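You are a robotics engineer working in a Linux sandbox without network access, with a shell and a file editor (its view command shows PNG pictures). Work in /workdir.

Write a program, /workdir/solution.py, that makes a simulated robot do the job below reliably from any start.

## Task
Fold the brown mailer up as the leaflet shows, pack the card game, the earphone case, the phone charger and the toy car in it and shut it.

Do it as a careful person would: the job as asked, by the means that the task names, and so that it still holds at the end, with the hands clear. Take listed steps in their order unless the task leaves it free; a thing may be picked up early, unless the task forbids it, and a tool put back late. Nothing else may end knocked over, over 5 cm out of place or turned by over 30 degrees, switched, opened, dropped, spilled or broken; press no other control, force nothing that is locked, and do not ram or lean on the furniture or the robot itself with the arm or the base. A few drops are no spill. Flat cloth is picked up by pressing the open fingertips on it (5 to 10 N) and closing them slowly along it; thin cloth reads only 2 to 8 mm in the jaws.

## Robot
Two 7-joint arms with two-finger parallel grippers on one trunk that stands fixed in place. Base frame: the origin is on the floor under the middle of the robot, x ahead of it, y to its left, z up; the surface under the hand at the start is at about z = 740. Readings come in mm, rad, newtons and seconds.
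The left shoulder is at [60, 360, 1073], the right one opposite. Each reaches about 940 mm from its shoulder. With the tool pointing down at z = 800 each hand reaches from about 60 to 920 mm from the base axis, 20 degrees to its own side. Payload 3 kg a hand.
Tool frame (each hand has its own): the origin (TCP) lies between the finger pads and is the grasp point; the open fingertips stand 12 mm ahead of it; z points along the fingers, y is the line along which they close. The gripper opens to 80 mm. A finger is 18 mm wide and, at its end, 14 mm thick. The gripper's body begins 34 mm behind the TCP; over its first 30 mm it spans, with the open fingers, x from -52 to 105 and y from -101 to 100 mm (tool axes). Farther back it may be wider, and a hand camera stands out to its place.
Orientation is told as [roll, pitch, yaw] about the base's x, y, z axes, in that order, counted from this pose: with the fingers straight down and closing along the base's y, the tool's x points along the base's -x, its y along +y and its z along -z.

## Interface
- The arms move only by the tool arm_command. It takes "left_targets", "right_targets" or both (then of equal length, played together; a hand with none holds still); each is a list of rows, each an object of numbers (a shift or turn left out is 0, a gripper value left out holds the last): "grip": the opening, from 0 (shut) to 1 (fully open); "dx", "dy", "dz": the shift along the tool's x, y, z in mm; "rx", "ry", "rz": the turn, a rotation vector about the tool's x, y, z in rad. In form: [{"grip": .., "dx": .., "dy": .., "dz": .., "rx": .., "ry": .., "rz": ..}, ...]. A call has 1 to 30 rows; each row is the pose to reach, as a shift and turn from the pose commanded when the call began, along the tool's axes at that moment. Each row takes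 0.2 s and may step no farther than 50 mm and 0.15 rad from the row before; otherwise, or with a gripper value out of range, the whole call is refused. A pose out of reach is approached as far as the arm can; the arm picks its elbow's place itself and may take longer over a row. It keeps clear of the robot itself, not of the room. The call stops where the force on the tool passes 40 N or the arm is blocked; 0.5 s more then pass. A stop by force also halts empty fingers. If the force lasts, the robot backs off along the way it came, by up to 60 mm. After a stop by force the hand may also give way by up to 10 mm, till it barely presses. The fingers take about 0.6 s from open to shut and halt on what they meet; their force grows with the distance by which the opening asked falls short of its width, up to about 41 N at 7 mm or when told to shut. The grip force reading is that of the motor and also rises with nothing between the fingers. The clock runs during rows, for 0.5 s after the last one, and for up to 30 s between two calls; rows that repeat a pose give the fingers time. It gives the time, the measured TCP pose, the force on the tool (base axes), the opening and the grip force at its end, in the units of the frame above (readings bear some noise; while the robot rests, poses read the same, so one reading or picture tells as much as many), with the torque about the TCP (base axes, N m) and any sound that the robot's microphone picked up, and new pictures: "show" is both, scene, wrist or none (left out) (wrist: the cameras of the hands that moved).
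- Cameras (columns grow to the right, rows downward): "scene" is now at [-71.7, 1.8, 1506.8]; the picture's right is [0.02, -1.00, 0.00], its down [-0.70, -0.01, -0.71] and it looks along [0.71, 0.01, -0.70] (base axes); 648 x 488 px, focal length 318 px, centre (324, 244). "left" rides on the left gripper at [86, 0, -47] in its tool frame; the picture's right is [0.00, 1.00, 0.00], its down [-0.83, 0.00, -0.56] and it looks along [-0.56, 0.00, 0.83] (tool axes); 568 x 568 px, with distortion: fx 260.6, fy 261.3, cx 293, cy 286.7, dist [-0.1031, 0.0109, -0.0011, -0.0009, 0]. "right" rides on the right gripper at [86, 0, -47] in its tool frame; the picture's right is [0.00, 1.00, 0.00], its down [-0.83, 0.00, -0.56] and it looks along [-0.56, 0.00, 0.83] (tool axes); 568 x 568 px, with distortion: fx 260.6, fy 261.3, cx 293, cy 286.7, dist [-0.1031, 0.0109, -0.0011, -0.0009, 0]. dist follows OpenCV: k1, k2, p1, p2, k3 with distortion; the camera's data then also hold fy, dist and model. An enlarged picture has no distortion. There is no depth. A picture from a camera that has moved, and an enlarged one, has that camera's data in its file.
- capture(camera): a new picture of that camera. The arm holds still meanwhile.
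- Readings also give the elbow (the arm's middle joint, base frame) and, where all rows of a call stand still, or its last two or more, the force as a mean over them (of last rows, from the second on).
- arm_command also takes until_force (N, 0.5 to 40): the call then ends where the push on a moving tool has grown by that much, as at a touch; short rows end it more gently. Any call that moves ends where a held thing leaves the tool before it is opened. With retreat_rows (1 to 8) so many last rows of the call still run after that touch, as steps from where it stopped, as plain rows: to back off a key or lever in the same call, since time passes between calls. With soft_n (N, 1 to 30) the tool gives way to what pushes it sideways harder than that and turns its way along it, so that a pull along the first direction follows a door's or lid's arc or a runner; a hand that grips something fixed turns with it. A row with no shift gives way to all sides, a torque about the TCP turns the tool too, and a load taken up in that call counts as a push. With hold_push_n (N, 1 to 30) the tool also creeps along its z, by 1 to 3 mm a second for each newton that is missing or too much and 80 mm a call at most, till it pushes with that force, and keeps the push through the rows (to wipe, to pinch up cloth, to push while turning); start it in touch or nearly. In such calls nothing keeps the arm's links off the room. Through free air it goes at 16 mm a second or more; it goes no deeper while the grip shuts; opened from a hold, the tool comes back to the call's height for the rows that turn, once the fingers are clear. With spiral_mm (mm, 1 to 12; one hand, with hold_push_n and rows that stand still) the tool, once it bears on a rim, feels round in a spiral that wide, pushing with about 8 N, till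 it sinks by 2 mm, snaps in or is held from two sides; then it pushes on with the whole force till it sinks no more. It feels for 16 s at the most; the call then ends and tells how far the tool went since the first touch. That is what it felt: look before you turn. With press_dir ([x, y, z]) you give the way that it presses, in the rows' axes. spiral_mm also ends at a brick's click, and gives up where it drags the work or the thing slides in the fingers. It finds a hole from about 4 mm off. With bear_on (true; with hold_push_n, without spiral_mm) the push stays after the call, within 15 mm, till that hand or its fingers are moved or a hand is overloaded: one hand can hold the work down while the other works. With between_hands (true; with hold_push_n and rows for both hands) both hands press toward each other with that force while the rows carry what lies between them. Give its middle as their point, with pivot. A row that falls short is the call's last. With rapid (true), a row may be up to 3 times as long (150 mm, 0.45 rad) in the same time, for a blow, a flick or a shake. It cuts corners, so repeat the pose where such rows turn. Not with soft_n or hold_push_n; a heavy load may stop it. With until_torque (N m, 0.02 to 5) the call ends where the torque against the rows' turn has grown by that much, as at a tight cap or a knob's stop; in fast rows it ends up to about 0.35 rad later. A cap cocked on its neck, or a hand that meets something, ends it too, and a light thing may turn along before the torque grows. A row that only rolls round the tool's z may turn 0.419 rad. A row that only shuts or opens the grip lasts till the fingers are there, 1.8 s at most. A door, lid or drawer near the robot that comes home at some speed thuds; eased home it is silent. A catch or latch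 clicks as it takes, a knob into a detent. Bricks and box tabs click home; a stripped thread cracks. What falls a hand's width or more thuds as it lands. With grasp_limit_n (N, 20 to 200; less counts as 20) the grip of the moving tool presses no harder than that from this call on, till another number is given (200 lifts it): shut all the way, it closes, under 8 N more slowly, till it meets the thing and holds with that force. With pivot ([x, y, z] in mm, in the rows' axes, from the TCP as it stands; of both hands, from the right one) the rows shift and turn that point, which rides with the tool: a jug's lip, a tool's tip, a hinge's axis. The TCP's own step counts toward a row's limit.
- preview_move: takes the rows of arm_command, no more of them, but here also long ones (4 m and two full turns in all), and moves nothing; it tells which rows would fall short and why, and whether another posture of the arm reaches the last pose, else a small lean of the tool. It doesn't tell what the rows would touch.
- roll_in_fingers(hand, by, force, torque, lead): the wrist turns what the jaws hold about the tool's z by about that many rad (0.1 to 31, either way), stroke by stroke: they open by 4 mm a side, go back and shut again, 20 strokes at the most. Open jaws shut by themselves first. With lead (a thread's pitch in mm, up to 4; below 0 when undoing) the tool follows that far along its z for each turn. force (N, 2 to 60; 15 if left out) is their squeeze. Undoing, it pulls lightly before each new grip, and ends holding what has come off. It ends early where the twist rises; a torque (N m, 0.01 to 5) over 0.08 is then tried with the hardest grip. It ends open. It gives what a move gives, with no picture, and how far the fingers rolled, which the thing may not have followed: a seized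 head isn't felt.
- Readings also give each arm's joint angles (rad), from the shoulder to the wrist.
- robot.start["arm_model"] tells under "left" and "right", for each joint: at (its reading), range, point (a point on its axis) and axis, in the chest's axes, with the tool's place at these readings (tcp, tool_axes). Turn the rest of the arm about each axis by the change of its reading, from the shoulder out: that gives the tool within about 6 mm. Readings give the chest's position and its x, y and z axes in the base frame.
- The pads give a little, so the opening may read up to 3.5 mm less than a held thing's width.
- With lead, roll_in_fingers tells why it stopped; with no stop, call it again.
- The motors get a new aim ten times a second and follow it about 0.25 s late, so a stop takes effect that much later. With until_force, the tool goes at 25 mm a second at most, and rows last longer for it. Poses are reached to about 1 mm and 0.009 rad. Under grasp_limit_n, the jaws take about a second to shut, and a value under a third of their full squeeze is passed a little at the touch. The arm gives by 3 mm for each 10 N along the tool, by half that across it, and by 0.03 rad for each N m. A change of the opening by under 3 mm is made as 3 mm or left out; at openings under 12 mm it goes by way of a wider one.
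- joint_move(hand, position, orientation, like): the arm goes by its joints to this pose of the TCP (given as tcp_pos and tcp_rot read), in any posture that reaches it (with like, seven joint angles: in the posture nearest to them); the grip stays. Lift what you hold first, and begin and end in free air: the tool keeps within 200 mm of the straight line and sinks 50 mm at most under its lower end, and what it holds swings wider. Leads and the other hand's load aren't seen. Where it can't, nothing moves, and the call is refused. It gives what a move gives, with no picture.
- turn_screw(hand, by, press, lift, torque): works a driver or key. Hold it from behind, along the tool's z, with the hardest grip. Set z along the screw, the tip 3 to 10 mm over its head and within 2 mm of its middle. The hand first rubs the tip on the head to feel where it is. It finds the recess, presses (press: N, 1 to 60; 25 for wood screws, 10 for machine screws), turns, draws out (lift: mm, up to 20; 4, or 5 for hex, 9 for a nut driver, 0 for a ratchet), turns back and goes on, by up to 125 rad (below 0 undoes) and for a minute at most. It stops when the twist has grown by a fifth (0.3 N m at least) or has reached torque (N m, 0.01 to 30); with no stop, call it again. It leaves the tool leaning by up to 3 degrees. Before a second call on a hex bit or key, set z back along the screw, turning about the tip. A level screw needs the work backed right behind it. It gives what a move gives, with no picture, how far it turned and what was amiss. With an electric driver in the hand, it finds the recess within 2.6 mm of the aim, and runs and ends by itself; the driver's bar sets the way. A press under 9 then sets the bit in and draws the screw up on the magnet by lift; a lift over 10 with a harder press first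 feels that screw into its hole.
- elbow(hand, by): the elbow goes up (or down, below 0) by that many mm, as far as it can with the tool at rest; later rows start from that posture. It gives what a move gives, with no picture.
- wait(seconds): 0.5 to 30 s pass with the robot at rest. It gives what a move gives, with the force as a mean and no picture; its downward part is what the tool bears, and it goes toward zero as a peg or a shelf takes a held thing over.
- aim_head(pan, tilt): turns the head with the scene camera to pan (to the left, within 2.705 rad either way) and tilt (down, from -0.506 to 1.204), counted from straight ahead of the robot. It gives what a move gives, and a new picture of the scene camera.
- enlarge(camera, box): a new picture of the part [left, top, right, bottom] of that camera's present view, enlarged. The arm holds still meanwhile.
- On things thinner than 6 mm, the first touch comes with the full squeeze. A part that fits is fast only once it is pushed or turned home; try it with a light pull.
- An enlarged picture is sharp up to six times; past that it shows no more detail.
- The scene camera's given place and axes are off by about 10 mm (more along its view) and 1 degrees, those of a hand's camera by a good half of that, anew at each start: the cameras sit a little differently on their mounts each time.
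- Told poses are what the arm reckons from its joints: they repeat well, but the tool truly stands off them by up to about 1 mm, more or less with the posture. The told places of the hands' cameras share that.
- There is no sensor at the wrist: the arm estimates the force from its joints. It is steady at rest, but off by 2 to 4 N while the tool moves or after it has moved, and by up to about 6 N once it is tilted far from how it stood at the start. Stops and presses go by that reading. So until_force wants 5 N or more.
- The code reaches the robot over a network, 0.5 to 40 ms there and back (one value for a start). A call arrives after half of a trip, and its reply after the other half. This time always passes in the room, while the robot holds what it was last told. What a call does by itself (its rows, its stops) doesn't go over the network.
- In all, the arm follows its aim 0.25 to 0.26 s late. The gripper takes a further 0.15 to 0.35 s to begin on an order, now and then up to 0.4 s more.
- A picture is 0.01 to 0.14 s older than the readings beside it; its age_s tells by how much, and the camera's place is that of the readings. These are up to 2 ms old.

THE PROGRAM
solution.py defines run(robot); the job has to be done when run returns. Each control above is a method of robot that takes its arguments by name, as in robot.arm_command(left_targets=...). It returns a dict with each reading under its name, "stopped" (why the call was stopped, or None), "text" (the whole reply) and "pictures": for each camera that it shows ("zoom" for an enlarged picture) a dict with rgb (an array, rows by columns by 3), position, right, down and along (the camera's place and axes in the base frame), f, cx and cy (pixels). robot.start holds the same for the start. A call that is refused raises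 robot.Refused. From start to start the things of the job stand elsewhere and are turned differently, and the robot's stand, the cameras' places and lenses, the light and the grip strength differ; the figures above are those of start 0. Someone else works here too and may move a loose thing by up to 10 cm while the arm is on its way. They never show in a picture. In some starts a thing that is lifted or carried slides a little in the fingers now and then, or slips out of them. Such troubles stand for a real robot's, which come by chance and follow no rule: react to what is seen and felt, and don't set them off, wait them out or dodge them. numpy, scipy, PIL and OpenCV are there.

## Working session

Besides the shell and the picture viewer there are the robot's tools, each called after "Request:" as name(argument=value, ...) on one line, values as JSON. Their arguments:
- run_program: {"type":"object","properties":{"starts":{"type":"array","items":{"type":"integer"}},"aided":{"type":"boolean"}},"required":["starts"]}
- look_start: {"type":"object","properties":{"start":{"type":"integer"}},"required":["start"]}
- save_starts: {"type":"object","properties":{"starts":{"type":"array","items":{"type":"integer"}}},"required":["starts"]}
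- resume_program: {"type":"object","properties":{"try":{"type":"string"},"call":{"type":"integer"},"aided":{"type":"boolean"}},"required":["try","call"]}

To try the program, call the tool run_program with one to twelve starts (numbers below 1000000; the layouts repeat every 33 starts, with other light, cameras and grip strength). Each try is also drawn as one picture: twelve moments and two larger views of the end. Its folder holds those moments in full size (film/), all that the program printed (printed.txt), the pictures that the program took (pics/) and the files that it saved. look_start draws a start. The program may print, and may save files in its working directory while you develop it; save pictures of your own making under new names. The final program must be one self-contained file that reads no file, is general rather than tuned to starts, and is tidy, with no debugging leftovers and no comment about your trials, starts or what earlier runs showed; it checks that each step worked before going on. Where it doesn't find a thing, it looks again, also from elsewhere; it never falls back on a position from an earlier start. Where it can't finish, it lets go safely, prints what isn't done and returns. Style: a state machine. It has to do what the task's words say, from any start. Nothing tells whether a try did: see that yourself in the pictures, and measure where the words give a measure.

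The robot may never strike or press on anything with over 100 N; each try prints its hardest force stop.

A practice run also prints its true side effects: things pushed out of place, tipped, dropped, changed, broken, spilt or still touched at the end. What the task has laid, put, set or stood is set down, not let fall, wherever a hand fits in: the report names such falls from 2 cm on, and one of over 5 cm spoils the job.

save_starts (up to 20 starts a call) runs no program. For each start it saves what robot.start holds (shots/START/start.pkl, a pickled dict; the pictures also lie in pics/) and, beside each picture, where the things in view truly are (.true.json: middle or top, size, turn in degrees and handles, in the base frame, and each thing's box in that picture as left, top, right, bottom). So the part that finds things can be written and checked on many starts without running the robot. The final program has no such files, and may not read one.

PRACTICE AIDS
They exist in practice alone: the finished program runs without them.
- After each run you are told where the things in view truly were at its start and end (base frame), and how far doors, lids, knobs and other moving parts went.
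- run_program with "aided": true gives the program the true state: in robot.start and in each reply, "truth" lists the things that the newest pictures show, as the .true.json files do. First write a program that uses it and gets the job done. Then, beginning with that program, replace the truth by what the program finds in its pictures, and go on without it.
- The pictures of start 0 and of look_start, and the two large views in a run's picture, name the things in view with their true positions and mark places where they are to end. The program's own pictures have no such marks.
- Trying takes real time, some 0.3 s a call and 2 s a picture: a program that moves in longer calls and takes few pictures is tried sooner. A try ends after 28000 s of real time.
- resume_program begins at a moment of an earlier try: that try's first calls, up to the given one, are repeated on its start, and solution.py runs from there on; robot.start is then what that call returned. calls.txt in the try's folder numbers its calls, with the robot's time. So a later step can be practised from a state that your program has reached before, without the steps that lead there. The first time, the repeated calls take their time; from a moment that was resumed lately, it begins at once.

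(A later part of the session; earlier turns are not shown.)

```bash
cd /workdir && cat src/d_moves.py
```

```text
# ---------------------------------------------------------------- sliding the flat blank

def drag_tip(side, yaw, lean, aside=100):
    """Shut fingers that bear on the blank with one corner. Both hands are abreast when the blank has the yaw given."""
    across = turn(z=-yaw)
    axes = across @ tool(180 - 90 * side, lean)
    return pose(vec(15, 30, 0.3) + across @ vec(0, -aside * side, 0), axes, 0, (0, 14 * np.sign(-axes[2, 1]), 12))


def drag_blank(arms, tips, route):
    arms.move({side: [shifted(tip, z=z) for z in (70, 9, 0)] for side, tip in tips.items()}, step=(45, 30, 5))
    arms.follow(tips, route, step=14)
    arms.move({side: [shifted(arms.here(side), z=z) for z in (12, 70)] for side in tips}, step=(10, 40))


# ---------------------------------------------------------------- front and back wall
# A crease springs back by about half, so every flap is bent well past the angle at which it is to stay.
# These two folds are made with the blank's left part over the table's edge, where a finger gets under it.

def front_push(angle):
    """Shut fingers under the front wall's edge, and from 60 degrees on against its outer face."""
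    c, s = cos_sin(angle)
    lean = np.interp(angle, (100, 170), (30, 28))
    axes = tool(90, np.interp(angle, (40, 80), (-8, 0)), -lean)
    if angle <= 60:
        return pose((-70, -48.5 - 58 * c - 1.5 * s, -12.4 + 58 * s - 1.5 * c), axes, 0, FAR_EDGE)
    r = np.interp(angle, (60, 120, 180), (42, 46, 47))
    rise = max(0, 18 * cos_sin(angle + lean - 180)[1])
    return pose((-70, -56.5 - r * c - 1.5 * s, 1.5 + r * s - 1.5 * c + rise), axes, 0, FAR_EDGE)


def fold_front(arms, most=147):
    def hold(z):
        return pose((30, 7, z), tool(270, 0, 26), 50, CAMERA_EDGE)

    def finger(y, z):
        return pose((-70, y, z), tool(90, -8, -30), 0, FAR_EDGE)

    arms.move({LEFT: [hold(90), hold(45), hold(9), hold(5), hold(-5)],
               RIGHT: [finger(-130, 100), finger(-128, 55), finger(-126, 10), finger(-122, -8), finger(-112, -21)]},
              step=(40, 40, 20, 10, 6))
    angles = (0, 10, 20, 30, 40, 50, 60, 75, 90, 105, 120, 135, most)
    arms.move({RIGHT: [finger(-106.5, -21)] + [front_push(angle) for angle in angles]}, step=12)
    arms.wait(6)
    arms.move({RIGHT: [front_push(angle) for angle in (140, 120, 100, 80)] + [finger(-110, 75)]}, step=20)
    arms.move({LEFT: [hold(20), shifted(hold(80), y=90)], RIGHT: [finger(-112, 85), finger(-150, 130)]}, step=(10, 40))


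def back_finger(y, z, lean, x=-62):
    return pose((x, y, z), tool(270, np.interp(x, (-60, -30), (-9, 0)), lean), 0, FAR_EDGE)


def back_push(angle, x=-62, lean=None):
    """Shut fingers under the back wall's top crease, and from 40 degrees on against its outer face."""
    c, s = cos_sin(angle)
    lean = lean or np.interp(angle, (0, 20, 45, 90), (45, 55, 62, 55))
    if angle <= 40:
        return back_finger(49.5 + 58 * c + 1.5 * s, -5.5 + 58 * s - 1.5 * c, lean, x)
    r = np.interp(angle, (40, 90, 150), (47, 45, 47))
    return back_finger(56.5 + r * c + 1.5 * s, 1.5 + r * s - 1.5 * c, lean, x)


def fold_back(arms, most=165):
    """The left hand lifts the lid by its far end, slides down it to the back wall and pushes that over."""
    def hold(y, z, lean=24):
        return pose((45, y, z), tool(90, 0, -lean), 50, CAMERA_EDGE)

    arms.move({RIGHT: [hold(-40, 95), hold(5, 80), hold(-5, 30), hold(-18, 9), hold(-18, 5), hold(-18, -6)],
               LEFT: [back_finger(y, z, 30) for y, z in ((270, 120), (290, 75), (290, 45), (289, 10), (285, -8), (275, -21))]},
              step=(40, 40, 40, 20, 10, 6))
    arms.move({LEFT: [back_finger(*row) for row in (
        (268, -21, 30), (266, 5, 30), (260, 45, 30), (244, 88, 40), (220, 125, 52), (185, 150, 60),
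        (155, 110, 60), (132, 60, 58), (120, 20, 52), (116, -5, 48))]}, step=[25] * 8 + [15, 10])
    arms.move({LEFT: [back_finger(107, -5, 48)] + [back_push(angle) for angle in (10, 20, 30, 40, 52, 65, 80)]}, step=14)
    arms.move({LEFT: [back_push(*row) for row in ((92, -60, 49), (105, -50, 42), (118, -30, 39), (128, -6, 38), (136, -8, 37))],
               RIGHT: [hold(-18, -6, lean) for lean in (25, 26, 27, 28, 29)]}, step=12)
    arms.move({LEFT: [back_push(angle, -8, 36) for angle in (138, 141, 144, 146)],
               RIGHT: [hold(*row) for row in ((-16, 10, 29), (-10, 30, 30), (-8, 55, 32), (-4, 80, 35), (0, 88, 36),
                                              (-50, 80, 36), (-120, 80, 36), (-190, 110, 25))]},
              step=(14, 14, 14, 14, 14, 40, 40, 40))
    arms.move({LEFT: [back_push(angle, -8, lean) for angle, lean in ((148, 31), (154, 25), (160, 20), (most, 16))]}, step=1)
    arms.wait(10)
    arms.move({LEFT: [back_push(angle, -8, lean) for angle, lean in ((155, 22), (140, 30), (120, 37), (100, 38), (80, 38))]
               + [back_finger(115, 40, 38, -8), back_finger(215, 70, 38, -8)]}, step=25)


# ---------------------------------------------------------------- holding and carrying the box

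Grip = namedtuple("Grip", "side x lean opening")


def on_front_wall(grip, angle=90.0, above=0.0, gap=0):
    """Jaws astride the front wall, x from its middle, with the hand leaning out to its own side."""
    c, s = cos_sin(angle)
    x, r = grip.x + above * np.tan(np.radians(grip.lean)), 41 + above
    return sided(grip.side, (x, -56.5 - r * c, 1.5 + r * s), 180, grip.lean, angle - 90, gap)


def take_box(arms, grip, angle=90.0):
    way = [on_front_wall(grip, angle, above, grip.opening) for above in (90, 40, 0)]
    way += [on_front_wall(grip, angle)] * 3 + [on_front_wall(grip)]
    arms.move({grip.side: way}, step=(45, 40, 20, 10, 10, 10, 10))


def leave_box(arms, grip):
    wide = arms.here(grip.side, min(grip.opening, 30))
    arms.move({grip.side: [wide, wide, wide, drawn_back(wide, 65)]}, step=25)


def carry_box(arms, grip, route):
    """Takes the held box along a route of places, just off the table."""
    arms.follow({grip.side: shifted(arms.here(grip.side, 0), z=4)}, route, step=[12] + [30] * (len(route) - 1))
    arms.move({grip.side: [shifted(arms.here(grip.side, 0), z=-4)]})


# ---------------------------------------------------------------- ears and side walls

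def front_ear_push(side, angle, clear=0.0):
    c, s = cos_sin(angle)
    r, d = np.interp(angle, (0, 40, 150), (44, 39, 38)), np.interp(angle, (0, 90, 165), (14, 13, 12)) + clear
    yaw, out = (np.interp(angle, (0, 120), values) for values in ((150, 138), (20, 8)))
    return sided(side, (90 + r * c + d * s, -56.5 + r * s - d * c, 32), yaw, out, 0, 0)


def back_ear_push(side, angle, clear=0.0):
    c, s = cos_sin(angle)
    d, r, z, yaw, out, back = (np.interp(angle, (15, 60, 140), values) for values in (
        (19, 14, 10), (44, 39, 38), (28, 33, 34), (180, 152, 110), (34, 26, 7), (-22, -12, -13)))
    return sided(side, (90 + r * c + (d + clear) * s, 60 - r * s + (d + clear) * c, z), yaw, out, back, 0)


def fold_ears(arms, side):
    """Pushes both ears round onto their walls, then pinches the back one and draws the back wall in with it."""
    def pinch(y, z, gap):
        return sided(side, (91, y, z), 90, 0, -5, gap)

    arms.move({side: [sided(side, (150, -90, 100), 150, 20, 0, 0), front_ear_push(side, 0, 18)]})
    arms.move({side: [front_ear_push(side, angle) for angle in (0, 20, 40, 60, 80, 100, 120, 140, 155, 166)]}, step=14)
    arms.move({side: [shifted(front_ear_push(side, 155, 2), z=45), sided(side, (150, 10, 85), 165, 30, -10, 0),
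                      sided(side, (180, 75, 50), 180, 34, -22), sided(side, (168, 104, 32), 180, 34, -22),
                      back_ear_push(side, -25, 6)]}, step=30)
    arms.move({side: [back_ear_push(side, angle) for angle in (-20, 0, 20, 40, 60, 80, 100, 120, 140, 155, 170, 180)]}, step=14)
    arms.move({side: [shifted(back_ear_push(side, 165, 2), z=45), pinch(25, 88, 44), pinch(25, 88, 44), pinch(36, 40, 44)]
               + [pinch(36, 40, 0)] * 4}, step=25)
    arms.move({side: [swung(pinch(36, 40, 0), vec(0, 56.5, 1.5), x=angle) for angle in (6, 12, 16, 20)]}, until_force=12)
    wide = arms.here(side, 30)
    arms.move({side: [wide, wide, wide, shifted(wide, z=70)]}, step=25)


def on_inner_wall(wall, folds, r):
    """The point (x, z) of the inner wall's outer face, r from its crease, given the wall's and the two top folds' angles."""
    return (vec(93.3, 1.5) + 58 * cos_sin(wall) + 7 * cos_sin(wall + folds / 2)
            + r * cos_sin(wall + folds) + 1.5 * cos_sin(wall + folds - 90))


def side_finger(side, at, lean, gap, corner):
    """The inner finger at a point (x, z): its pad for corner 0, its back for corner 14."""
    return sided(side, (at[0], -5, at[1]), 90, lean, -7, gap, (0, gap / 2 + corner, 12))


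def roll_side(arms, side):
    """The holding hand tips the box so that a finger gets under the side's end. That finger rolls it up and over."""
    grip = arms.here(-side, 0)

    def tipped(angle):
        return swung(grip, vec(-93 * side, 0, 0), y=-angle * side)

    def finger(*at):
        return side_finger(side, at, 22, 0, 14)

    arms.move({side: [finger(232, 90), finger(232, 40), finger(228, 22), finger(219, 15), finger(207, 15)],
               -side: [grip, tipped(6.5)]}, step=(40, 40, 12, 12, 12))
    way = [finger(207, 22)] + [finger(*on_inner_wall(*angles, 57) - (5, 9)) for angles in ((16, 13), (24, 20))]
    way += [side_finger(side, on_inner_wall(wall, folds, r), lean, gap, corner) for wall, folds, r, lean, gap, corner in (
        (34, 28, 47, 25, 10, 14), (45, 36, 47, 25, 25, 14), (58, 48, 47, 25, 40, 14), (70, 60, 47, 25, 55, 14),
        (82, 72, 46, 25, 62, 12), (90, 85, 45, 25, 62, 6), (90, 100, 44, 22, 60, 0))]
    arms.move({side: way, -side: [tipped(5), grip]}, step=12)
    way = []
    for folds, lean in ((115, 14), (130, 5), (145, -4), (158, -10)):
        at = on_inner_wall(90, folds, 42)
        way.append(side_finger(side, at, lean, (98.5 - at[0]) / cos_sin(lean)[0] + 1, 0))
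    way += [sided(side, (x, -5, 25), 90, lean, -7, gap) for x, lean, gap in (
        (88, -7, 19), (89, -4, 14), (90.5, -1, 9), (90.5, 0, 4), (90.5, 0, 4), (90.5, 0, 4))]
    arms.move({side: way}, step=[8] * 4 + [3] * 6)


def latch_side(arms, side, reach=115):
    """The inner finger pushes the inner wall out and down till its tabs meet their slots."""
    def jaws(x, z):
        return sided(side, (x, -28, z), 90, 0, 0, 30)

    arms.move({side: [arms.here(side, 30), jaws(92, 27), jaws(reach, 27), jaws(reach, 20), jaws(reach, 10), jaws(reach, 10),
                      jaws(95, 12), jaws(89.8, 27)]}, step=(10, 20, 5, 3, 3, 3, 6, 10))


def leave_side(arms, side):
    arms.move({side: [sided(side, (89.8, -20, 100), 90, 0, 0, 30)]})


# ---------------------------------------------------------------- packing

# An item's x is where it belongs in the box. Its place and floor tell where it lies, or is to lie, and
# its lean how the hand stands over it.
Item = namedtuple("Item", "name looks_like length width height bevel grip_depth x place floor lean", defaults=[None, 0, (0, 0)])
ITEMS = (Item("card game", is_green, 68, 45, 17, 0, 10, -34),
         Item("earphone case", blackness, 58, 44, 20, 4.5, 12, 33),
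         Item("toy car", is_red, 70, 30, 19, 4, 15, -34),
         Item("phone charger", whiteness, 46, 36, 20, 2.5, 15, 33))


def on_item(item, above=0.0, slack=10):
    """Jaws astride the item, in its own frame."""
    at = (0, 0, item.floor + item.height - item.grip_depth)
    return drawn_back(pose(at, tool(0, *item.lean), item.width + slack), above)


def pick_item(arms, side, item):
    grip = on_item(item)
    for slack in (10, 34):
        arms.move({side: [on_item(item, 45, slack)] * 2}, step=14)
        arms.move({side: [opened(grip, None)]}, step=8, until_force=9)
        short = arms.here(side).position[2] - grip.position[2]
        if short < item.grip_depth - 2:
            break
    else:
        raise StepFailed(f"a finger came down on the {item.name} or its neighbour")
    if short > 2:
        arms.move({side: [arms.here(side, item.width + 2)] * 2})
        arms.move({side: [opened(grip, None)]}, step=8, until_force=9)
    arms.move({side: [arms.here(side, 0)]}, grasp_limit_n=25)
    carry_item(arms, side, item, [shifted(arms.here(side), z=z) for z in (15, 35)], (8, 20))


def carry_item(arms, side, item, way, step):
    stopped = arms.gap(side) > 12 and arms.move({side: way}, step, may_stop=True)
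    if arms.gap(side) <= 12:
        raise StepFailed(f"the {item.name} is not between the fingers")
    if stopped:
        arms.move({side: way[-stopped:]}, 8)


def slide_item(arms, side, item, x, y):
    """Takes an item that lies close beside the box by its ends and slides it away."""
    out = np.sign(x)
    grip = sided(out, (abs(x) + 3, y, item.height - 7), 180, 25, 0, 80)
    arms.move({side: [shifted(drawn_back(grip, 100), z=140), drawn_back(grip, 100), drawn_back(grip, 45)]}, step=(45, 40, 14))
    arms.move({side: [grip]}, step=8, until_force=9)
    arms.move({side: [arms.here(side, 0)]}, grasp_limit_n=25)
    away = shifted(arms.here(side), 155 * out - x, 0, 1)
    arms.move({side: [away] + [opened(away, 80)] * 4 + [drawn_back(away, 100)]}, step=[10] * 5 + [25])


def resting_height(packed, x, half_width):
    """Packed holds the span in x and the top of all that lies in the box."""
    return max([3.0] + [top for left, right, top in packed if left < x + half_width and x - half_width < right])


def with_free_place(item, packed):
    """The item with the place where it comes to lie low, as near to its usual one as may be."""
    options = [item._replace(x=x, floor=resting_height(packed, x, item.width / 2 + 2)) for x in range(-40, 41)]
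    return min(options, key=lambda option: option.floor + abs(option.x - item.x) / 5)


def in_box(item, above):
    """The held item over its place. For the lower layer the hand leans so that it clears the side wall."""
    lean = -6 * np.sign(item.x) if item.floor < 10 and abs(item.x) > 20 else 0
    return pose((item.x, 2, item.floor + item.height / 2 + above), tool(90, lean, item.lean[0]), None,
                (0, 0, 12 - item.grip_depth + item.height / 2))


def round_the_lid(far, first, last, lean=0.0):
    """The way from a point beside the box to its open top, in front of the lid and its wing, between two heights."""
    x, y = far[:2]
    points = [(x, y)] + ([(max(0.8 * x, 240), -10)] if y > -10 else []) + [(min(x, 200), min(0.5 * y, -10))]
    return [pose((*point, z), tool(90, 0, lean)) for point, z in zip(points, np.linspace(first, last, len(points)))]


def put_item(arms, side, item):
    start = arms.here(side).position
    way = round_the_lid(start, start[2] + 10, 70 + item.height - item.grip_depth, item.lean[0])
    carry_item(arms, side, item, way + [in_box(item, 72 - item.floor)], 35)
    arms.move({side: [in_box(item, -2)]}, step=5, until_force=7)
    if arms.here(side).position[2] - in_box(item, 0).position[2] > 30:
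        raise StepFailed(f"the {item.name} met something above its place")
    wide = arms.here(side, arms.gap(side) + 9)
    arms.move({side: [wide, wide, wide, drawn_back(wide, 25), in_box(item, 110 - item.floor)]}, step=(10, 10, 10, 12, 30))


# ---------------------------------------------------------------- wings, tuck flap and lid
# The lid's slope is 0 when it is shut and 90 when it stands upright.

LID_HINGE = vec(0, 56.5, 59.4)


def rising(slope):
    c, s = cos_sin(slope)
    return vec(0, -c, s)


def with_lid(p, slope):
    """A pose that is given for the upright lid, taken along to another slope."""
    return swung(p, LID_HINGE, x=90 - slope)


def wing_fork(side, angle, slope, gap, r=31, up=70):
    astride = sided(side, LID_HINGE + (82 + r, 0, up), 180, 25, 0, gap)
    return with_lid(swung(astride, LID_HINGE + (82 * side, 0, 0), z=-side * angle), slope)


def wing_edge(angle):
    """Where a wing's free edge is: its x, and how far in front of the lid."""
    c, s = cos_sin(angle)
    return vec(82 + 49 * c + 1.5 * s, 49 * s - 1.5 * c)


def wing_push(side, angle, slope, clear=0.0):
    x, ahead = wing_edge(angle)
    at = LID_HINGE + (x + clear, 0, 0) + 72 * rising(slope) + ahead * rising(slope - 90)
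    return sided(side, at, 180, 35, np.interp(slope, (35, 110), (-20, 15)), 0, FAR_EDGE)


def wing_jaws(side, x, ahead, gap, slope, out=69, up=70):
    """Jaws across the lid's side edge, told by the front pad's upper corner."""
    return with_lid(sided(side, LID_HINGE + (x, -ahead, up), 180, out, 0, gap, (-9, gap / 2, 12)), slope)


def fold_wings(arms, slope=110.0):
    """Both hands bend the wings in, clamp them flat on the lid and stand the lid upright."""
    def both(make, rows, step):
        arms.move({side: [make(side, *row) for row in rows] for side in HAND}, step=step)

    def on_edge(side, angle, out, clear=0.0):
        return wing_jaws(side, *wing_edge(angle) + (clear, -10), 54, slope, out)

    def clamp(side, slope, up):
        return opened(wing_jaws(side, 52, 4.5, 6, slope, up=up), 0)

    both(sided, [((200, 50, 190), 180, 25, 10, 50)], 45)
    both(wing_fork, [(0, slope, 50, 85, 85), (0, slope, 50)], (40, 25))
    both(wing_fork, [(angle, slope, 6) for angle in (0, 0, 0, 0, 7, 14, 21, 28, 35, 42, 49, 55)], 40)
    slope -= 3
    both(wing_fork, [(42, slope, 6), (30, slope, 20), (22, slope, 36), (15, slope, 36, 80, 75)], 20)
    both(wing_push, [(20, slope, 25)] * 3 + [(20, slope, 8)], 20)
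    both(wing_push, [(angle, slope - angle / 45) for angle in (22, 35, 48, 60, 72, 88)], 9)
    slope -= 2
    both(wing_push, [(70, slope), (50, slope), (42, slope, 18)], 12)
    both(on_edge, [(42, 50, 22), (42, 60, 18), (42, 60, 18), (42, 60, 6), (45, 61), (60, 63), (75, 66), (90, 69)],
         [12] * 4 + [9] * 4)
    both(wing_jaws, [(*row, slope) for row in ((74, 39, 54), (67, 38, 44), (59, 35, 38), (54, 28, 30), (52, 19, 21), (52, 10, 12))], 5)
    both(clamp, [(slope, 70)] * 4 + [(upright, 68.5) for upright in np.linspace(slope, 90, 5)], 5)
    arms.wait(3)


def leave_wing(arms, side):
    way = [wing_jaws(side, *row, 90) for row in ((52, 12, 20), (55, 24, 36), (62, 35, 48), (75, 38, 50), (105, 38, 50))]
    arms.move({side: way + [wing_jaws(side, 140, 38, 50, 90, 50, 85)]}, step=(6, 6, 6, 10, 20, 30))


def across_lid(lean, out=24):
    return turn(x=-lean) @ tool(180, out)


def on_tuck(angle, slope, r):
    return LID_HINGE + 110 * rising(slope) + r * rising(slope - angle) + 1.5 * rising(slope - angle + 90)


def tuck_push(angle, slope, lean, r, corner):
    """The front finger on the tuck flap: its pad for corner 0, its back for corner 14."""
    return pose(on_tuck(angle, slope, r), across_lid(lean), 38, (9, 19 + corner, 12))


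def straddle(angle, slope, lean):
    """Jaws over the lid's front crease, with one fingertip on the tuck flap and one on the lid."""
    normal = rising(slope + 90)
    rear = on_tuck(angle, slope, 0) - LID_HINGE + 38 * rising(180 + lean)
    return tuck_push(angle, slope, lean, (1.5 - rear @ normal) / (rising(slope - angle) @ normal), 0)


def lid_push(slope, r, lean, gap, above=0.0):
    return pose(LID_HINGE + r * rising(slope) + (1.5 + above) * rising(slope + 90), across_lid(lean), gap, (9, -gap / 2, 12))


def backstop(y, z):
    return pose((0, y, z), tool(270, 0, 28), 70, FAR_EDGE)


def fold_tuck(arms):
    """The right hand leaves its wing and bends the tuck flap over, while the left one holds the lid."""
    leave_wing(arms, RIGHT)
    first = tuck_push(0, 90, 5, 43, 14)
    arms.move({RIGHT: [pose((140, 80, 215), across_lid(5, 40), 38), pose((80, 105, 235), across_lid(5), 38),
                       shifted(first, y=14, z=22), shifted(first, y=10)]}, step=(40, 40, 30, 15))
    way = [tuck_push(angle, 90, *row) for angle, *row in (
        (0, 5, 43, 14), (15, 7, 43, 14), (30, 9, 44, 14), (45, 11, 45, 14), (60, 13, 46, 14), (76, 15, 47, 14), (95, 17, 37, 0))]
    arms.move({RIGHT: way + [straddle(108, 90, 18), straddle(112, 90, 18)]}, step=7)
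    leave_wing(arms, LEFT)


def lower_lid(arms):
    """The right hand takes the lid down and leads the tuck flap in; the left one keeps the box from sliding."""
    arms.move({RIGHT: [straddle(112, *row) for row in ((82, 13), (74, 7), (66, 1), (58, -6), (50, -13), (44, -19))]}, step=8)
    arms.move({LEFT: [pose((-170, 110, 150), tool(350, -25, 15), 70), pose((-130, 105, 100), tool(300, -10, 20), 70),
                      shifted(backstop(80, 55), x=-25), backstop(72, 46), backstop(58, 46)]}, step=(40, 40, 40, 25, 8))
    way = [straddle(*row) for row in ((116, 40, -22), (120, 35, -24), (122, 30, -24), (121, 26, -24), (117, 22, -24))]
    way += [lid_push(slope, r, -24, gap) for slope, r, gap in ((20, 73, 46), (17, 72, 56), (13, 71, 64), (8, 70, 64))]
    arms.move({RIGHT: way + [lid_push(0, 69, -20, 64), lid_push(0, 69, -20, 64, -5)]}, step=[5] * 10 + [3])
    arms.move({RIGHT: [lid_push(0, 69, -20, 64, above) for above in (10, 90)],
               LEFT: [backstop(70, 55), pose((-70, 85, 110), tool(270, -10, 22), 70)]}, step=(8, 30))
```

```bash
cd /workdir && cat src/f_job.py
```

```text
# ---------------------------------------------------------------- the job

LOOK_HEIGHT, HOVER = 250.0, 100.0
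TABLE_AREA = (400, 900, -200, 600)
TRAY_AREA = (430, 950, -520, 200)
OVERHANG = 33.0


def both_sides(part, value):
    return {f"{name} {part}": value for name in HAND.values()}


def side_up(side):
    angles = {"front ear": 90, "back ear": 90, "wall": 90, "top": 82, "inner wall": 98}
    return {f"{HAND[side]} {part}": angle for part, angle in angles.items()}


class Job:
    """The state machine. Each state does one step, checks it and names the state that follows."""

    TO_DO = {"survey": "finding the mailer", "align": "laying the blank at the table's edge",
             "front": "folding the front wall", "back": "folding the back wall",
             "left_side": "folding the left side", "right_side": "folding the right side",
             "pack": "packing the four things", "shut": "shutting the lid"}
    TRIES = 5

    def __init__(self, robot):
        self.robot, self.arms = robot, Arms(robot)
        self.cameras = {name: Camera(name) for name in ("left", "right", "scene")}
        self.mailer = self.tray = self.edge = None
        self.loose, self.other_shapes = {}, []
        self.seen, self.packed, self.packer, self.disturbed = {}, [], None, False

    def run(self):
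        state, failures = "survey", Counter()
        while state != "done":
            step = state, len(self.packed)
            try:
                if failures[step] and state != "survey":
                    self.look()
                state = getattr(self, state)()
            except (StepFailed, self.robot.Refused) as error:
                print(f"Trouble with {self.TO_DO[state]}: {error}")
                self.let_go()
                failures[step] += 1
                if failures[step] == self.TRIES:
                    names = list(self.TO_DO)
                    print("Not done:", ", ".join(self.TO_DO[name] for name in names[names.index(state):]))
                    return
        print("The mailer is folded, packed and shut.")

    # ------------------------------------------------------------ getting about

    def go(self, targets, over=0.0):
        """Takes hands to poses in the base frame, by way of a height where one is given."""
        arms, ways = self.arms, {}
        for side, target in targets.items():
            begin, end = arms.here(side), to_frame(target, arms.place)
            ways[side] = [shifted(p, z=max(over - p.position[2], 0)) for p in (begin, end) if over] + [end, end]
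        arms.move(ways, step=48)

    def lookout(self, side, middle, out=150.0, height=LOOK_HEIGHT):
        """A pose beside a point from which the hand's camera looks across it."""
        place = vec(np.clip(middle[0] - 20, 520, 680), middle[1], -90)
        return from_frame(within_reach(side, sided(side, (out, 0, height), 180, 12, 0, 80), place), place)

    def clear_height(self):
        return LOOK_HEIGHT - 15 if "back" in self.mailer else 0.0

    def go_to_lookouts(self, out, height):
        """An arm that has got twisted on its way there is set right, higher up."""
        targets = {side: self.lookout(side, self.middle(), out, height) for side in HAND}
        with suppress(FellShort):
            self.go(targets, self.clear_height())
        for side in filter(self.arms.is_twisted, HAND):
            self.arms.move({side: [shifted(self.arms.here(side), z=80)]}, may_stop=True)
            with suppress(self.robot.Refused):
                self.arms.untwist(side, self.lookout(side, self.middle(), out + 40, 330))
        self.go(targets)

    def let_go(self):
        """Sets down an item that is still held, opens the jaws a little and draws both hands back."""
        arms = self.arms
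        for side in HAND:
            try:
                if side == self.packer and arms.holds(side) and arms.gap(side) > 12:
                    arms.move({side: [shifted(arms.here(side), z=12 - arms.here(side).position[2])]}, step=5, until_force=7)
                wide = arms.here(side, min(arms.gap(side) + 12, 80))
                arms.move({side: [wide] * 3 + [drawn_back(wide, 60)] * bool(wide.position[2] < LOOK_HEIGHT - 30)}, step=15)
            except (StepFailed, self.robot.Refused) as error:
                print(f"The {HAND[side]} hand could not draw back: {error}")

    # ------------------------------------------------------------ looking

    def view(self, name):
        return View(self.cameras[name], self.robot.capture(camera=name)["pictures"][name])

    def head_view(self, pan):
        return View(self.cameras["scene"], self.robot.aim_head(pan=pan, tilt=0.8)["pictures"]["scene"])

    def middle(self):
        return onto_table([(0, 20 if "back" in self.mailer else 55)], place_of(self.mailer))[0]

    def expect(self, shape, *other_shapes):
        """Notes how the mailer should be folded when it is next seen, and how else it may be."""
        self.mailer.update(shape)
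        self.other_shapes = other_shapes

    def look(self):
        """Measures the mailer with both hands' cameras."""
        for out, height in ((150, LOOK_HEIGHT), (210, 330), (150, LOOK_HEIGHT)):
            self.go_to_lookouts(out, height)
            if self.measure([self.view(name) for name in HAND.values()]):
                return
            place, score = search(MAILER, self.mailer, self.view("scene"), is_brown, TABLE_AREA, range(0, 360, 6), 5)
            if score > 0.4:
                self.mailer = put_at(self.mailer, place)
        raise StepFailed("the mailer is not to be seen")

    def measure(self, views):
        def best_of(guesses):
            fits = [fit(MAILER, guess, views, dict(self.loose, x=15, y=15, yaw=6)) for guess in guesses]
            return max(fits, key=lambda result: result.share)

        guesses = [dict(self.mailer, **shape) for shape in ({}, *self.other_shapes)]
        best = best_of(guesses)
        if best.share < 0.6:
            area, yaws = around(place_of(self.mailer), 130), self.mailer["yaw"] + np.arange(-40, 41, 4)
            best = best_of([best.state] + [put_at(guess, search(MAILER, guess, view, is_brown, area, yaws, 4)[0])
                                           for guess in guesses for view in views])
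        if best.share < 0.4 or max(best.spread["x"], best.spread["y"]) > 3:
            return False
        self.mailer, self.other_shapes = best.state, ()
        self.arms.place = place_of(best.state)
        return True

    def find_tray(self, view):
        """Finds the tray with the head's camera, which then turns to the right if need be."""
        for out in (380, 450):
            place, score = search(TRAY, {}, view, is_brown, TRAY_AREA, range(0, 180, 4), 4, 12)
            if score > 0.5 and np.linalg.norm(place[:2] - self.middle()) > 250:
                return place
            self.go({RIGHT: self.lookout(RIGHT, (540, -150), out)})
            view = self.head_view(-0.2)
        raise StepFailed("the tray is not to be seen")

    def find_blank(self):
        """Finds the blank roughly with the head's camera, which looks about if need be."""
        view = self.view("scene")
        for next_pan in (0.3, -0.2, 0.7, 0.1):
            view.balance((560, 900, -250, 600))
            place, score = search(MAILER, {}, view, is_brown, TABLE_AREA, range(0, 360, 6), 5)
            if score > 0.4:
                return place
            self.go({side: self.lookout(side, (540, 0), 450) for side in HAND})
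            view = self.head_view(next_pan)
        raise StepFailed("the blank is not to be seen")

    def survey(self):
        """Sees the blank from four sides. Its known outline then tells how the cameras sit on their mounts."""
        place = self.find_blank()
        self.mailer = put_at({}, place)
        frame = vec(np.clip(self.middle()[0], 600, 720), min(self.middle()[1], 270), -90)
        self.go({side: from_frame(sided(side, (135, -130, 240), 90, 0, 0, 80), frame) for side in HAND})
        views = [self.view(name) for name in HAND.values()]
        for view in views:
            view.balance((place[0] - 100, place[0] + 220, place[1] - 450, place[1] + 450))
        self.go({side: self.lookout(side, self.middle(), 170, 200) for side in HAND})
        views += [self.view(name) for name in HAND.values()]
        places = np.array([search(MAILER, {}, view, is_brown, around(place, 150), place[2] + np.arange(-30, 31, 3), 4)[0]
                           for view in views])
        places[:, 2] = place[2] + wrap(places[:, 2] - place[2])
        if (np.abs(places - np.median(places, 0)) < (25, 25, 10)).all(1).sum() < 3:
            raise StepFailed("the pictures do not agree on where the blank is")
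        hands = [self.cameras[name] for name in HAND.values()]
        result = fit(MAILER, put_at({}, np.median(places, 0)), views, dict(x=20, y=20, yaw=5), (16, 10, 6, 4, 3, 3), hands)
        edges = [edge for view in views[:2] if (edge := find_table_edge(view, result.state["x"] + 20))]
        if result.share < 0.55 or len(edges) < 2 or abs(np.subtract(*edges) @ (1, 200)) > 10:
            raise StepFailed("the blank's outline or the table's edge is unclear")
        self.mailer, self.edge = result.state, np.mean(edges, 0)
        self.arms.place = place_of(self.mailer)
        view = self.view("scene")
        self.calibrate_head(view)
        self.tray = self.find_tray(view)
        return "align"

    def calibrate_head(self, view):
        yaws = self.mailer["yaw"] + np.arange(-6, 7, 3)
        place, _ = search(MAILER, {}, view, is_brown, around(place_of(self.mailer), 90), yaws, 4)
        view.camera.mount[:3] += view.axes @ vec(*(place_of(self.mailer) - place)[:2], 0)
        fit(MAILER, self.mailer, [view], dict(x=0.1), (6, 4, 3, 3), [view.camera])

    # ------------------------------------------------------------ moving the mailer

    def edge_at(self, y):
        return self.edge[0] + self.edge[1] * y

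    def lies_at(self, station):
        x, y, yaw = place_of(self.mailer) - station
        return abs(x) < 7 and abs(y) < 16 and abs(wrap(yaw)) < 3

    def edge_station(self):
        """Where the blank's left part hangs over the table's edge, and whether it lies there."""
        yaw = 2 - np.degrees(self.edge[1])
        places = np.array([(self.edge_at(y) + OVERHANG, y, yaw) for y in range(0, 400, 10)])
        poses = Rehearsal((fold_front,), (fold_back,)).poses
        station = choose_station(put_at({}, (0, 0, 0)), poses, self.tray, places, (places[0, 0], 150, yaw))
        return station, self.lies_at(station)

    def bring(self, poses, ideal_yaw, keep_free=np.zeros((0, 2)), yaws=range(-135, -55, 5)):
        """Carries the box to a place on the table where these poses can be taken."""
        edge = self.edge_at(200)
        places = np.vstack([combinations(edge + np.arange(62, 160, 10), range(0, 400, 10), yaws), place_of(self.mailer)])
        places = places[onto_table(MAILER["base"].outline, places)[..., 0].min(1) > edge]
        self.carry(choose_station(self.mailer, poses, self.tray, places, (570, 100, ideal_yaw), keep_free))

    def carry(self, station):
        arms = self.arms
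        for _ in range(3):
            if self.lies_at(station):
                return
            grips = [Grip(side, 0, 4, 16) if self.packed else Grip(side, 30, 4, 36) for side in (RIGHT, LEFT)]
            routes = [choose_route(self.mailer, {grip.side: [on_front_wall(grip)]}, self.tray, station, self.edge_at(200))
                      for grip in grips]
            choice = int(routes[1][1] + 5 < routes[0][1])
            grip, route = grips[choice], routes[choice][0]
            farthest = grip.side * np.max(grip.side * np.r_[route[:, 1], self.mailer["y"]])
            self.go({-grip.side: self.lookout(-grip.side, (560, farthest), 310)})
            self.go({grip.side: from_frame(on_front_wall(grip, 90, 180, grip.opening), arms.place)})
            self.hold(grip)
            carry_box(arms, grip, route)
            self.mailer = put_at(self.mailer, arms.place)
            leave_box(arms, grip)
            self.look()

    def hold(self, grip):
        take_box(self.arms, grip, self.mailer["front"])
        if self.arms.gap(grip.side) > 8:
            raise StepFailed("the jaws did not close on the front wall")

    def drag_toward(self, station):
        """Slides the blank with the fingertips of both hands, which can turn it too, or else of the left one."""
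        place = place_of(self.mailer)
        change = np.clip(wrap(station[2] - place[2]), -60, 60)
        goal = vec(station[0] + 0.7 * max(abs(wrap(station[2] - place[2])) - 25, 0), station[1], place[2] + change)
        for lean in (18, -18):
            tips = {LEFT: drag_tip(LEFT, place[2] + change / 2, 18), RIGHT: drag_tip(RIGHT, place[2] + change / 2, lean)}
            if overreach(RIGHT, [tips[RIGHT]], place)[0] <= 0:
                break
        else:
            tips, goal = {LEFT: drag_tip(LEFT, place[2], 18, 0)}, vec(station[0] + 30, station[1] + 30, place[2])
            self.go({RIGHT: self.lookout(RIGHT, goal, 310)})
        poses = {side: [tip] for side, tip in tips.items()}
        if (goal[:2] != station[:2]).any():
            goal = choose_station(self.mailer, poses, self.tray, goal + combinations((-20, 0), range(0, 200, 10), [0]), goal)
        drag_blank(self.arms, tips, choose_route(self.mailer, poses, self.tray, goal, self.edge_at(200))[0])
        self.mailer = put_at(self.mailer, self.arms.place)
        self.look()

    def align(self):
        """Brings the blank to the table's edge, in as many goes as it takes."""
        for _ in range(7):
            station, there = self.edge_station()
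            if there:
                return "front"
            if self.mailer.get("front", 0) > 40:
                self.carry(station)
            else:
                self.drag_toward(station)
        raise StepFailed("the blank does not follow the fingers")

    # ------------------------------------------------------------ folding

    def front(self):
        if self.mailer.get("front", 0) < 72:
            self.align()
            self.loose.update(both_sides("front ear", 15), front=12)
            self.expect(dict(both_sides("front ear", -15), front=82),
                        *(dict(both_sides("front ear", 0), front=angle) for angle in (55, 28, 0)))
            fold_front(self.arms)
            self.look()
        if self.mailer["front"] < 68:
            raise StepFailed("the front wall does not stay up")
        return "back"

    def back(self):
        if self.mailer.get("back", 0) < 82:
            self.align()
            self.loose.update(both_sides("back ear", 15), **both_sides("wing", 5), back=10, lid=12, tuck=8)
            self.expect(dict(both_sides("back ear", -24), back=90, lid=-12),
                        *(dict(both_sides("back ear", -angle / 8), back=angle, lid=-angle / 6) for angle in (72, 50, 25, 0)))
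            fold_back(self.arms)
            self.look()
        if self.mailer["back"] < 72:
            raise StepFailed("the back wall does not stay up")
        return "left_side"

    def left_side(self):
        self.fold_side(LEFT, Grip(RIGHT, 69, 31, 36))
        return "right_side"

    def right_side(self):
        self.fold_side(RIGHT, Grip(LEFT, 57, 31, 36))
        return "pack"

    def fold_side(self, side, grip):
        arms = self.arms
        self.bring(Rehearsal((take_box, grip), (fold_ears, side), (roll_side, side), (latch_side, side)).poses, -90 + 6 * side)
        self.hold(grip)
        fold_ears(arms, side)
        arms.clicks = 0
        roll_side(arms, side)
        for reach in (115, 119, 123):
            if arms.clicks < 2:
                latch_side(arms, side, reach)
        leave_side(arms, side)
        leave_box(arms, grip)
        if not arms.clicks:
            raise StepFailed("the tabs did not click into their slots")
        self.mailer.update(side_up(side), front=90, back=90)
        self.loose.update(front=4, back=4)
        for part in side_up(side):
            self.loose.pop(part, None)
        self.look()

    # ------------------------------------------------------------ packing and shutting

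    def look_for(self, item):
        """Looks over the tray, and if the item is not there, over the table round it and beside the box."""
        side, box = self.packer, place_of(self.mailer)
        beside = onto_table([(170 * np.sign(into_frame(self.tray, box)[0]), -10)], box)[0]
        for middle, reach in ((self.tray[:2], 110), (beside, 150), (self.tray[:2], 220)):
            frame = vec(*middle, 0)
            self.go({side: from_frame(within_reach(side, pose((-30, 0, 235), tool(), 80), frame), frame)}, LOOK_HEIGHT)
            view = self.view(HAND[side])
            self.seen = {other.name: spot(other, view, around(middle, reach)) for other in ITEMS[len(self.packed):]}
            if self.seen[item.name]:
                return
        raise StepFailed(f"the {item.name} is not to be seen")

    def take(self, item):
        """Hovers over the item until a picture shows it right under the fingers, picks it up and returns it as held."""
        arms, side, box = self.arms, self.packer, place_of(self.mailer)
        for _ in range(6):
            if not self.seen.get(item.name):
                self.look_for(item)
            item = self.seen.pop(item.name)
            x, y = into_frame(item.place, box)
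            if abs(x) < 118 + item.width / 2 and abs(y) < 90:
                arms.place = box
                slide_item(arms, side, item, x, y)
                continue
            place = item.place + (0, 0, 180 * (into_frame(SHOULDER[side], item.place)[0] > 0))
            in_tray = (np.abs(into_frame(place, self.tray)) < TRAY_SIZE[:2] / 2).all()
            item = reached_for(side, item._replace(place=place, floor=TRAY_FLOOR * in_tray), box)
            self.go({side: from_frame(on_item(item, HOVER), place)})
            found = spot(item, self.view(HAND[side]), around(place, 70))
            twist = found and wrap(2 * (found.place[2] - place[2])) / 2
            if found and np.linalg.norm(found.place[:2] - place[:2]) < 15 and abs(twist) < 20:
                arms.place, self.disturbed = vec(*found.place[:2], place[2] + twist), True
                pick_item(arms, side, found)
                return found
            self.seen[item.name] = found
        raise StepFailed(f"the {item.name} does not stay in sight")

    def check_box(self, item):
        """Looks into the box, with the hand above it, and notes the item as packed if it lies there."""
        views = [self.view(HAND[self.packer]), self.view(HAND[-self.packer])]
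        self.measure(views)
        found = spot(item, views[0].in_frame(place_of(self.mailer)), (-74, 74, -30, 30), light=0.6)
        if found:
            x, half = found.place[0], np.abs(cos_sin(found.place[2])) @ (found.length, found.width) / 2
            self.packed.append((x - half, x + half, resting_height(self.packed, x, half - 3) + found.height))
            self.disturbed = False
        return bool(found)

    def pack(self):
        """Puts the next item in the box, unless it has already fallen in."""
        arms, item = self.arms, with_free_place(ITEMS[len(self.packed)], self.packed)
        if not self.packed and not self.disturbed:
            self.packer = LEFT if self.tray[1] > -45 else RIGHT
            behind_lid = combinations(np.linspace(-170, 170, 7), np.linspace(-100, 400, 9))
            self.bring({self.packer: [in_box(with_free_place(each, []), 20) for each in ITEMS]}, -92, behind_lid, range(-115, -30, 5))
        side = self.packer
        self.go({-side: self.lookout(LEFT, self.middle(), 240) if side == RIGHT else self.lookout(RIGHT, self.tray, 380)},
                self.clear_height())
        if self.disturbed:
            self.go({side: from_frame(opened(in_box(item, 110 - item.floor), 60), place_of(self.mailer))}, LOOK_HEIGHT)
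        if not (self.disturbed and self.check_box(item)):
            item = with_free_place(self.take(item), self.packed)
            arms.place = place_of(self.mailer)
            put_item(arms, side, item)
            if not self.check_box(item):
                raise StepFailed(f"the {item.name} is not to be seen in the box")
        if len(self.packed) == len(ITEMS):
            arms.move({side: [arms.here(side)]}, grasp_limit_n=200)
            self.look()
            return "shut"
        following = self.seen.get(ITEMS[len(self.packed)].name)
        way = round_the_lid(into_frame(following.place if following else self.tray, arms.place), 125, 125)
        arms.move({side: way[:0:-1]}, step=48)
        return "pack"

    def shut(self):
        self.bring(Rehearsal((fold_wings,), (fold_tuck,), (lower_lid,)).poses, -92)
        fold_wings(self.arms, 180 - self.mailer["back"] - self.mailer["lid"])
        fold_tuck(self.arms)
        lower_lid(self.arms)
        self.expect(dict(both_sides("wing", 100), lid=90, tuck=90), {"lid": 70}, {"lid": 40})
        self.look()
        if self.mailer["lid"] < 84:
            raise StepFailed("the lid does not stay shut")
        return "done"


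def run(robot):
    Job(robot).run()
```

```bash
cd /workdir && cat src/z_dev.py mk.py lg.sh
```

```text
# ================================================================ development only
import time as _time, pickle as _pickle, base64 as _b64, traceback as _tb
np.set_printoptions(precision=1, suppress=True, linewidth=250)
DEV = dict(stop=None, override=False, resume=None, zoom=True)
_NAMES = {"front wall": "front", "back wall": "back", "lid": "lid", "tuck flap": "tuck"}
for _n in HAND.values():
    _NAMES.update({f"{_n} outer wall": f"{_n} wall", f"{_n} wall top": f"{_n} top", f"{_n} inner wall": f"{_n} inner wall",
                   f"{_n} front ear": f"{_n} front ear", f"{_n} back ear": f"{_n} back ear", f"{_n} lid wing": f"{_n} wing"})
def _short(n): return n if " " not in n else n[0].upper() + "".join(w[:2] for w in n.split()[1:])
def log(*a, f="log.txt"):
    with open(f, "a") as o: print(*a, file=o)
class _Halt(BaseException): pass
class Spy:
    def __init__(s, robot):
        s.r, s.start, s.Refused, s.n, s.things, s.t, s.aided = robot, robot.start, robot.Refused, 0, {}, robot.start["time"], "truth" in robot.start
    def __getattr__(s, name):
        def call(**k):
            r = getattr(s.r, name)(**k); s.n += 1; s.t = r.get("time", s.t)
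            if name in ("capture", "enlarge", "aim_head"):
                for t in r.get("truth", []): s.things[t["name"]] = t
            else:
                extra = [l[:230].split(" (the readings")[0] for l in r["text"].split("\n") if l and not l.startswith(("left_", "right_", "time:", "chest ", "head ", "stops so far", "left joints allow", "right joints allow"))]
                if extra: log("      TXT", s.n, extra)
                log(s.n, "%.1f" % s.t, *[f"{h[0]} {np.array(r[h+'_tcp_pos'])} F{np.array(r[h+'_wrist_force']).round()} g{r[h+'_finger_gap']:.0f} q{np.array(r.get(h+'_joint angles', []))}" for h in HAND.values()], f="moves.txt")
            return r
        return call
    def mailer(s):
        st = {_NAMES[n[13:]]: t["now"] for n, t in s.things.items() if n[13:] in _NAMES}
        m = s.things.get("brown mailer")
        if m: st.update(x=m["centre"][0], y=m["centre"][1], yaw=m["yaw"], tilt=m.get("tilt", 0))
        return st
def _show(st): return " ".join("%s=%.0f" % (_short(k), v) for k, v in st.items() if abs(v) > 2.5)
def _zoom(job, tag):
    spy = job.robot
    if not DEV["zoom"] or job.mailer is None: return
    if not hasattr(job, "scene"): job.scene = View(job.cameras["scene"], spy.capture(camera="scene")["pictures"]["scene"])
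    u, v = job.scene.project(vec(*job.middle(), 800)) + job.scene.centre
    spy.enlarge(camera="scene", box=[int(u - 100), int(v - 75), int(u + 100), int(v + 75)])
    if tag: log("   ", tag, "#%d t%.0f" % (spy.n, spy.t), "g%.0f/%.0f" % (job.arms.gap(LEFT), job.arms.gap(RIGHT)), _show(spy.mailer()))
class DevJob(Job):
    def measure(s, views):
        before, other_shapes, t = dict(s.mailer), s.other_shapes, _time.process_time(); ok = Job.measure(s, views); t = _time.process_time() - t
        _zoom(s, ""); tr = s.robot.mailer(); F = fit(MAILER, s.mailer, views, dict(x=1), (3,))
        err = {k: wrap(s.mailer.get(k, 0) - v) for k, v in tr.items() if k != "tilt"}
        log("    look #%d t%.0f" % (s.robot.n, s.robot.t), "ok" if ok else "LOST", "%.2f" % F.share, "cpu%.1f" % t, _show(tr or s.mailer), "| ERR", *["%.1f" % err.get(k, 0) for k in ("x", "y", "yaw")], _show({k: v for k, v in err.items() if abs(v) > 4}))
        log(_b64.b64encode(_pickle.dumps((s.robot.n, before, s.loose, other_shapes, tr, {k: vars(c) for k, c in s.cameras.items()}))).decode(), f="looks.txt")
        if tr.get("tilt", 0) > 25: raise _Halt()
        if DEV["override"] and tr and (not ok or max(abs(err.get(k, 0)) for k in ("x", "y", "yaw")) > 3.5 or max(abs(err.get(k, 0)) for k in ("front", "back", "lid")) > 7):
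            log("    OVERRIDE"); tr.pop("tilt", 0); s.mailer.update({k: v for k, v in tr.items() if k in s.mailer or abs(v) > 3}); s.arms.place = place_of(s.mailer); return True
        return ok
    def carry(s, station): log("    station", station, "tray", s.tray); Job.carry(s, station)
    def let_go(s): log("    FAILED", _tb.format_exc().splitlines()[-1][:300]); _zoom(s, "failed"); Job.let_go(s)
def _state(name):
    def state(s):
        keep = {k: v for k, v in vars(s).items() if k not in ("robot", "arms", "cameras", "scene", "survey", "seen")}
        log(s.robot.n, name, _b64.b64encode(_pickle.dumps((name, keep, {k: vars(c) for k, c in s.cameras.items()}, s.arms.place))).decode(), f="states.txt")
        log(name.upper(), len(s.packed) or "", "#%d t%.0f" % (s.robot.n, s.robot.t), *(["edge", s.edge * (1, 57), "tray", s.tray] if name == "align" else []))
        if name == DEV["stop"]: raise _Halt()
        return getattr(Job, name)(s)
    return state
for _n in Job.TO_DO: setattr(DevJob, _n, _state(_n))
def _watched(f):
    def g(arms, *a, **k):
        r = f(arms, *a, **k)
        if isinstance(arms, Arms): _zoom(_JOB[0], f.__name__)
        return r
    return g
for _n in ("fold_ears", "roll_side", "latch_side", "fold_wings", "fold_tuck"): globals()[_n] = _watched(globals()[_n])
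_JOB = [None]; _spot = spot
def spot(item, view, area, light=1.0):
    s = _JOB[0]; f = _spot(item, view, area, light); p = f and f.place; t = s.robot.things.get(item.name)
    if t and light < 1: t = dict(t, centre=into_frame(vec(*t["centre"]), place_of(s.mailer)).round().tolist() + t["centre"][2:], yaw=round(t["yaw"] - s.mailer["yaw"]))
    tp = t and vec(*t["centre"][:2], t["yaw"] + 90 * (item.name == "card game"))
    log("    spot #%d" % s.robot.n, item.name, p, *["SIDE"] * bool(f and f.height > f.width), t and (t["centre"], t["yaw"], t.get("tilt")), *(["ERR", into_frame(p, tp), "%.0f" % (wrap(2 * (p[2] - tp[2])) / 2)] if t and f else []))
    return f
def run(robot):
    job = _JOB[0] = DevJob(Spy(robot))
    if DEV["resume"]:
        job.robot.n, blob = DEV["resume"]; name, keep, cams, job.arms.place = _pickle.loads(_b64.b64decode(blob)); vars(job).update(keep)
        for k, c in cams.items(): vars(job.cameras[k]).update(c)
        job.survey = lambda: name
    try: job.run()
    except _Halt: print("halted")
    except Exception: log(_tb.format_exc()); print(_tb.format_exc()[-600:])
"""mk.py final | mk.py [stop=state] [override=0] [resume=RUN:CALL] -> solution.py"""
import sys,glob,time
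src=''.join(open(f).read() for f in sorted(glob.glob('/workdir/src/[a-f]_*.py')))
if sys.argv[1:]!=['final']:
    src+=open('/workdir/src/z_dev.py').read()
    for a in sys.argv[1:]:
        k,v=a.split('=')
        if k=='resume':
            run,call=v.split(':'); l=[l.split() for l in open(f'/workdir/runs/{run}/states.txt') if l.split()[0]==call][-1]; src+=f'DEV["resume"]=({call},"{l[2]}")\n'
        else: src+=f'DEV["{k}"]={int(v) if v.isdigit() else repr(v)}\n'
open('/workdir/solution.py','w').write(src); compile(src,'s','exec'); print(len(src.splitlines()),'lines',time.ctime())
#!/bin/bash
# lg.sh RUN START [width]
grep -v "TXT [0-9]* \['stops so far[^']*'\]$" /workdir/runs/$1_start$2/log.txt | sed 's/(the readings are from.*//; s/<run_path>.StepFailed: //; s/stops so far[^,]*, the hardest at//; s/the force on the tool passed its limit//; s/approached as far as the arm can//; s/(1 is at the shoulder)//' | cut -c1-${3:-200}
```

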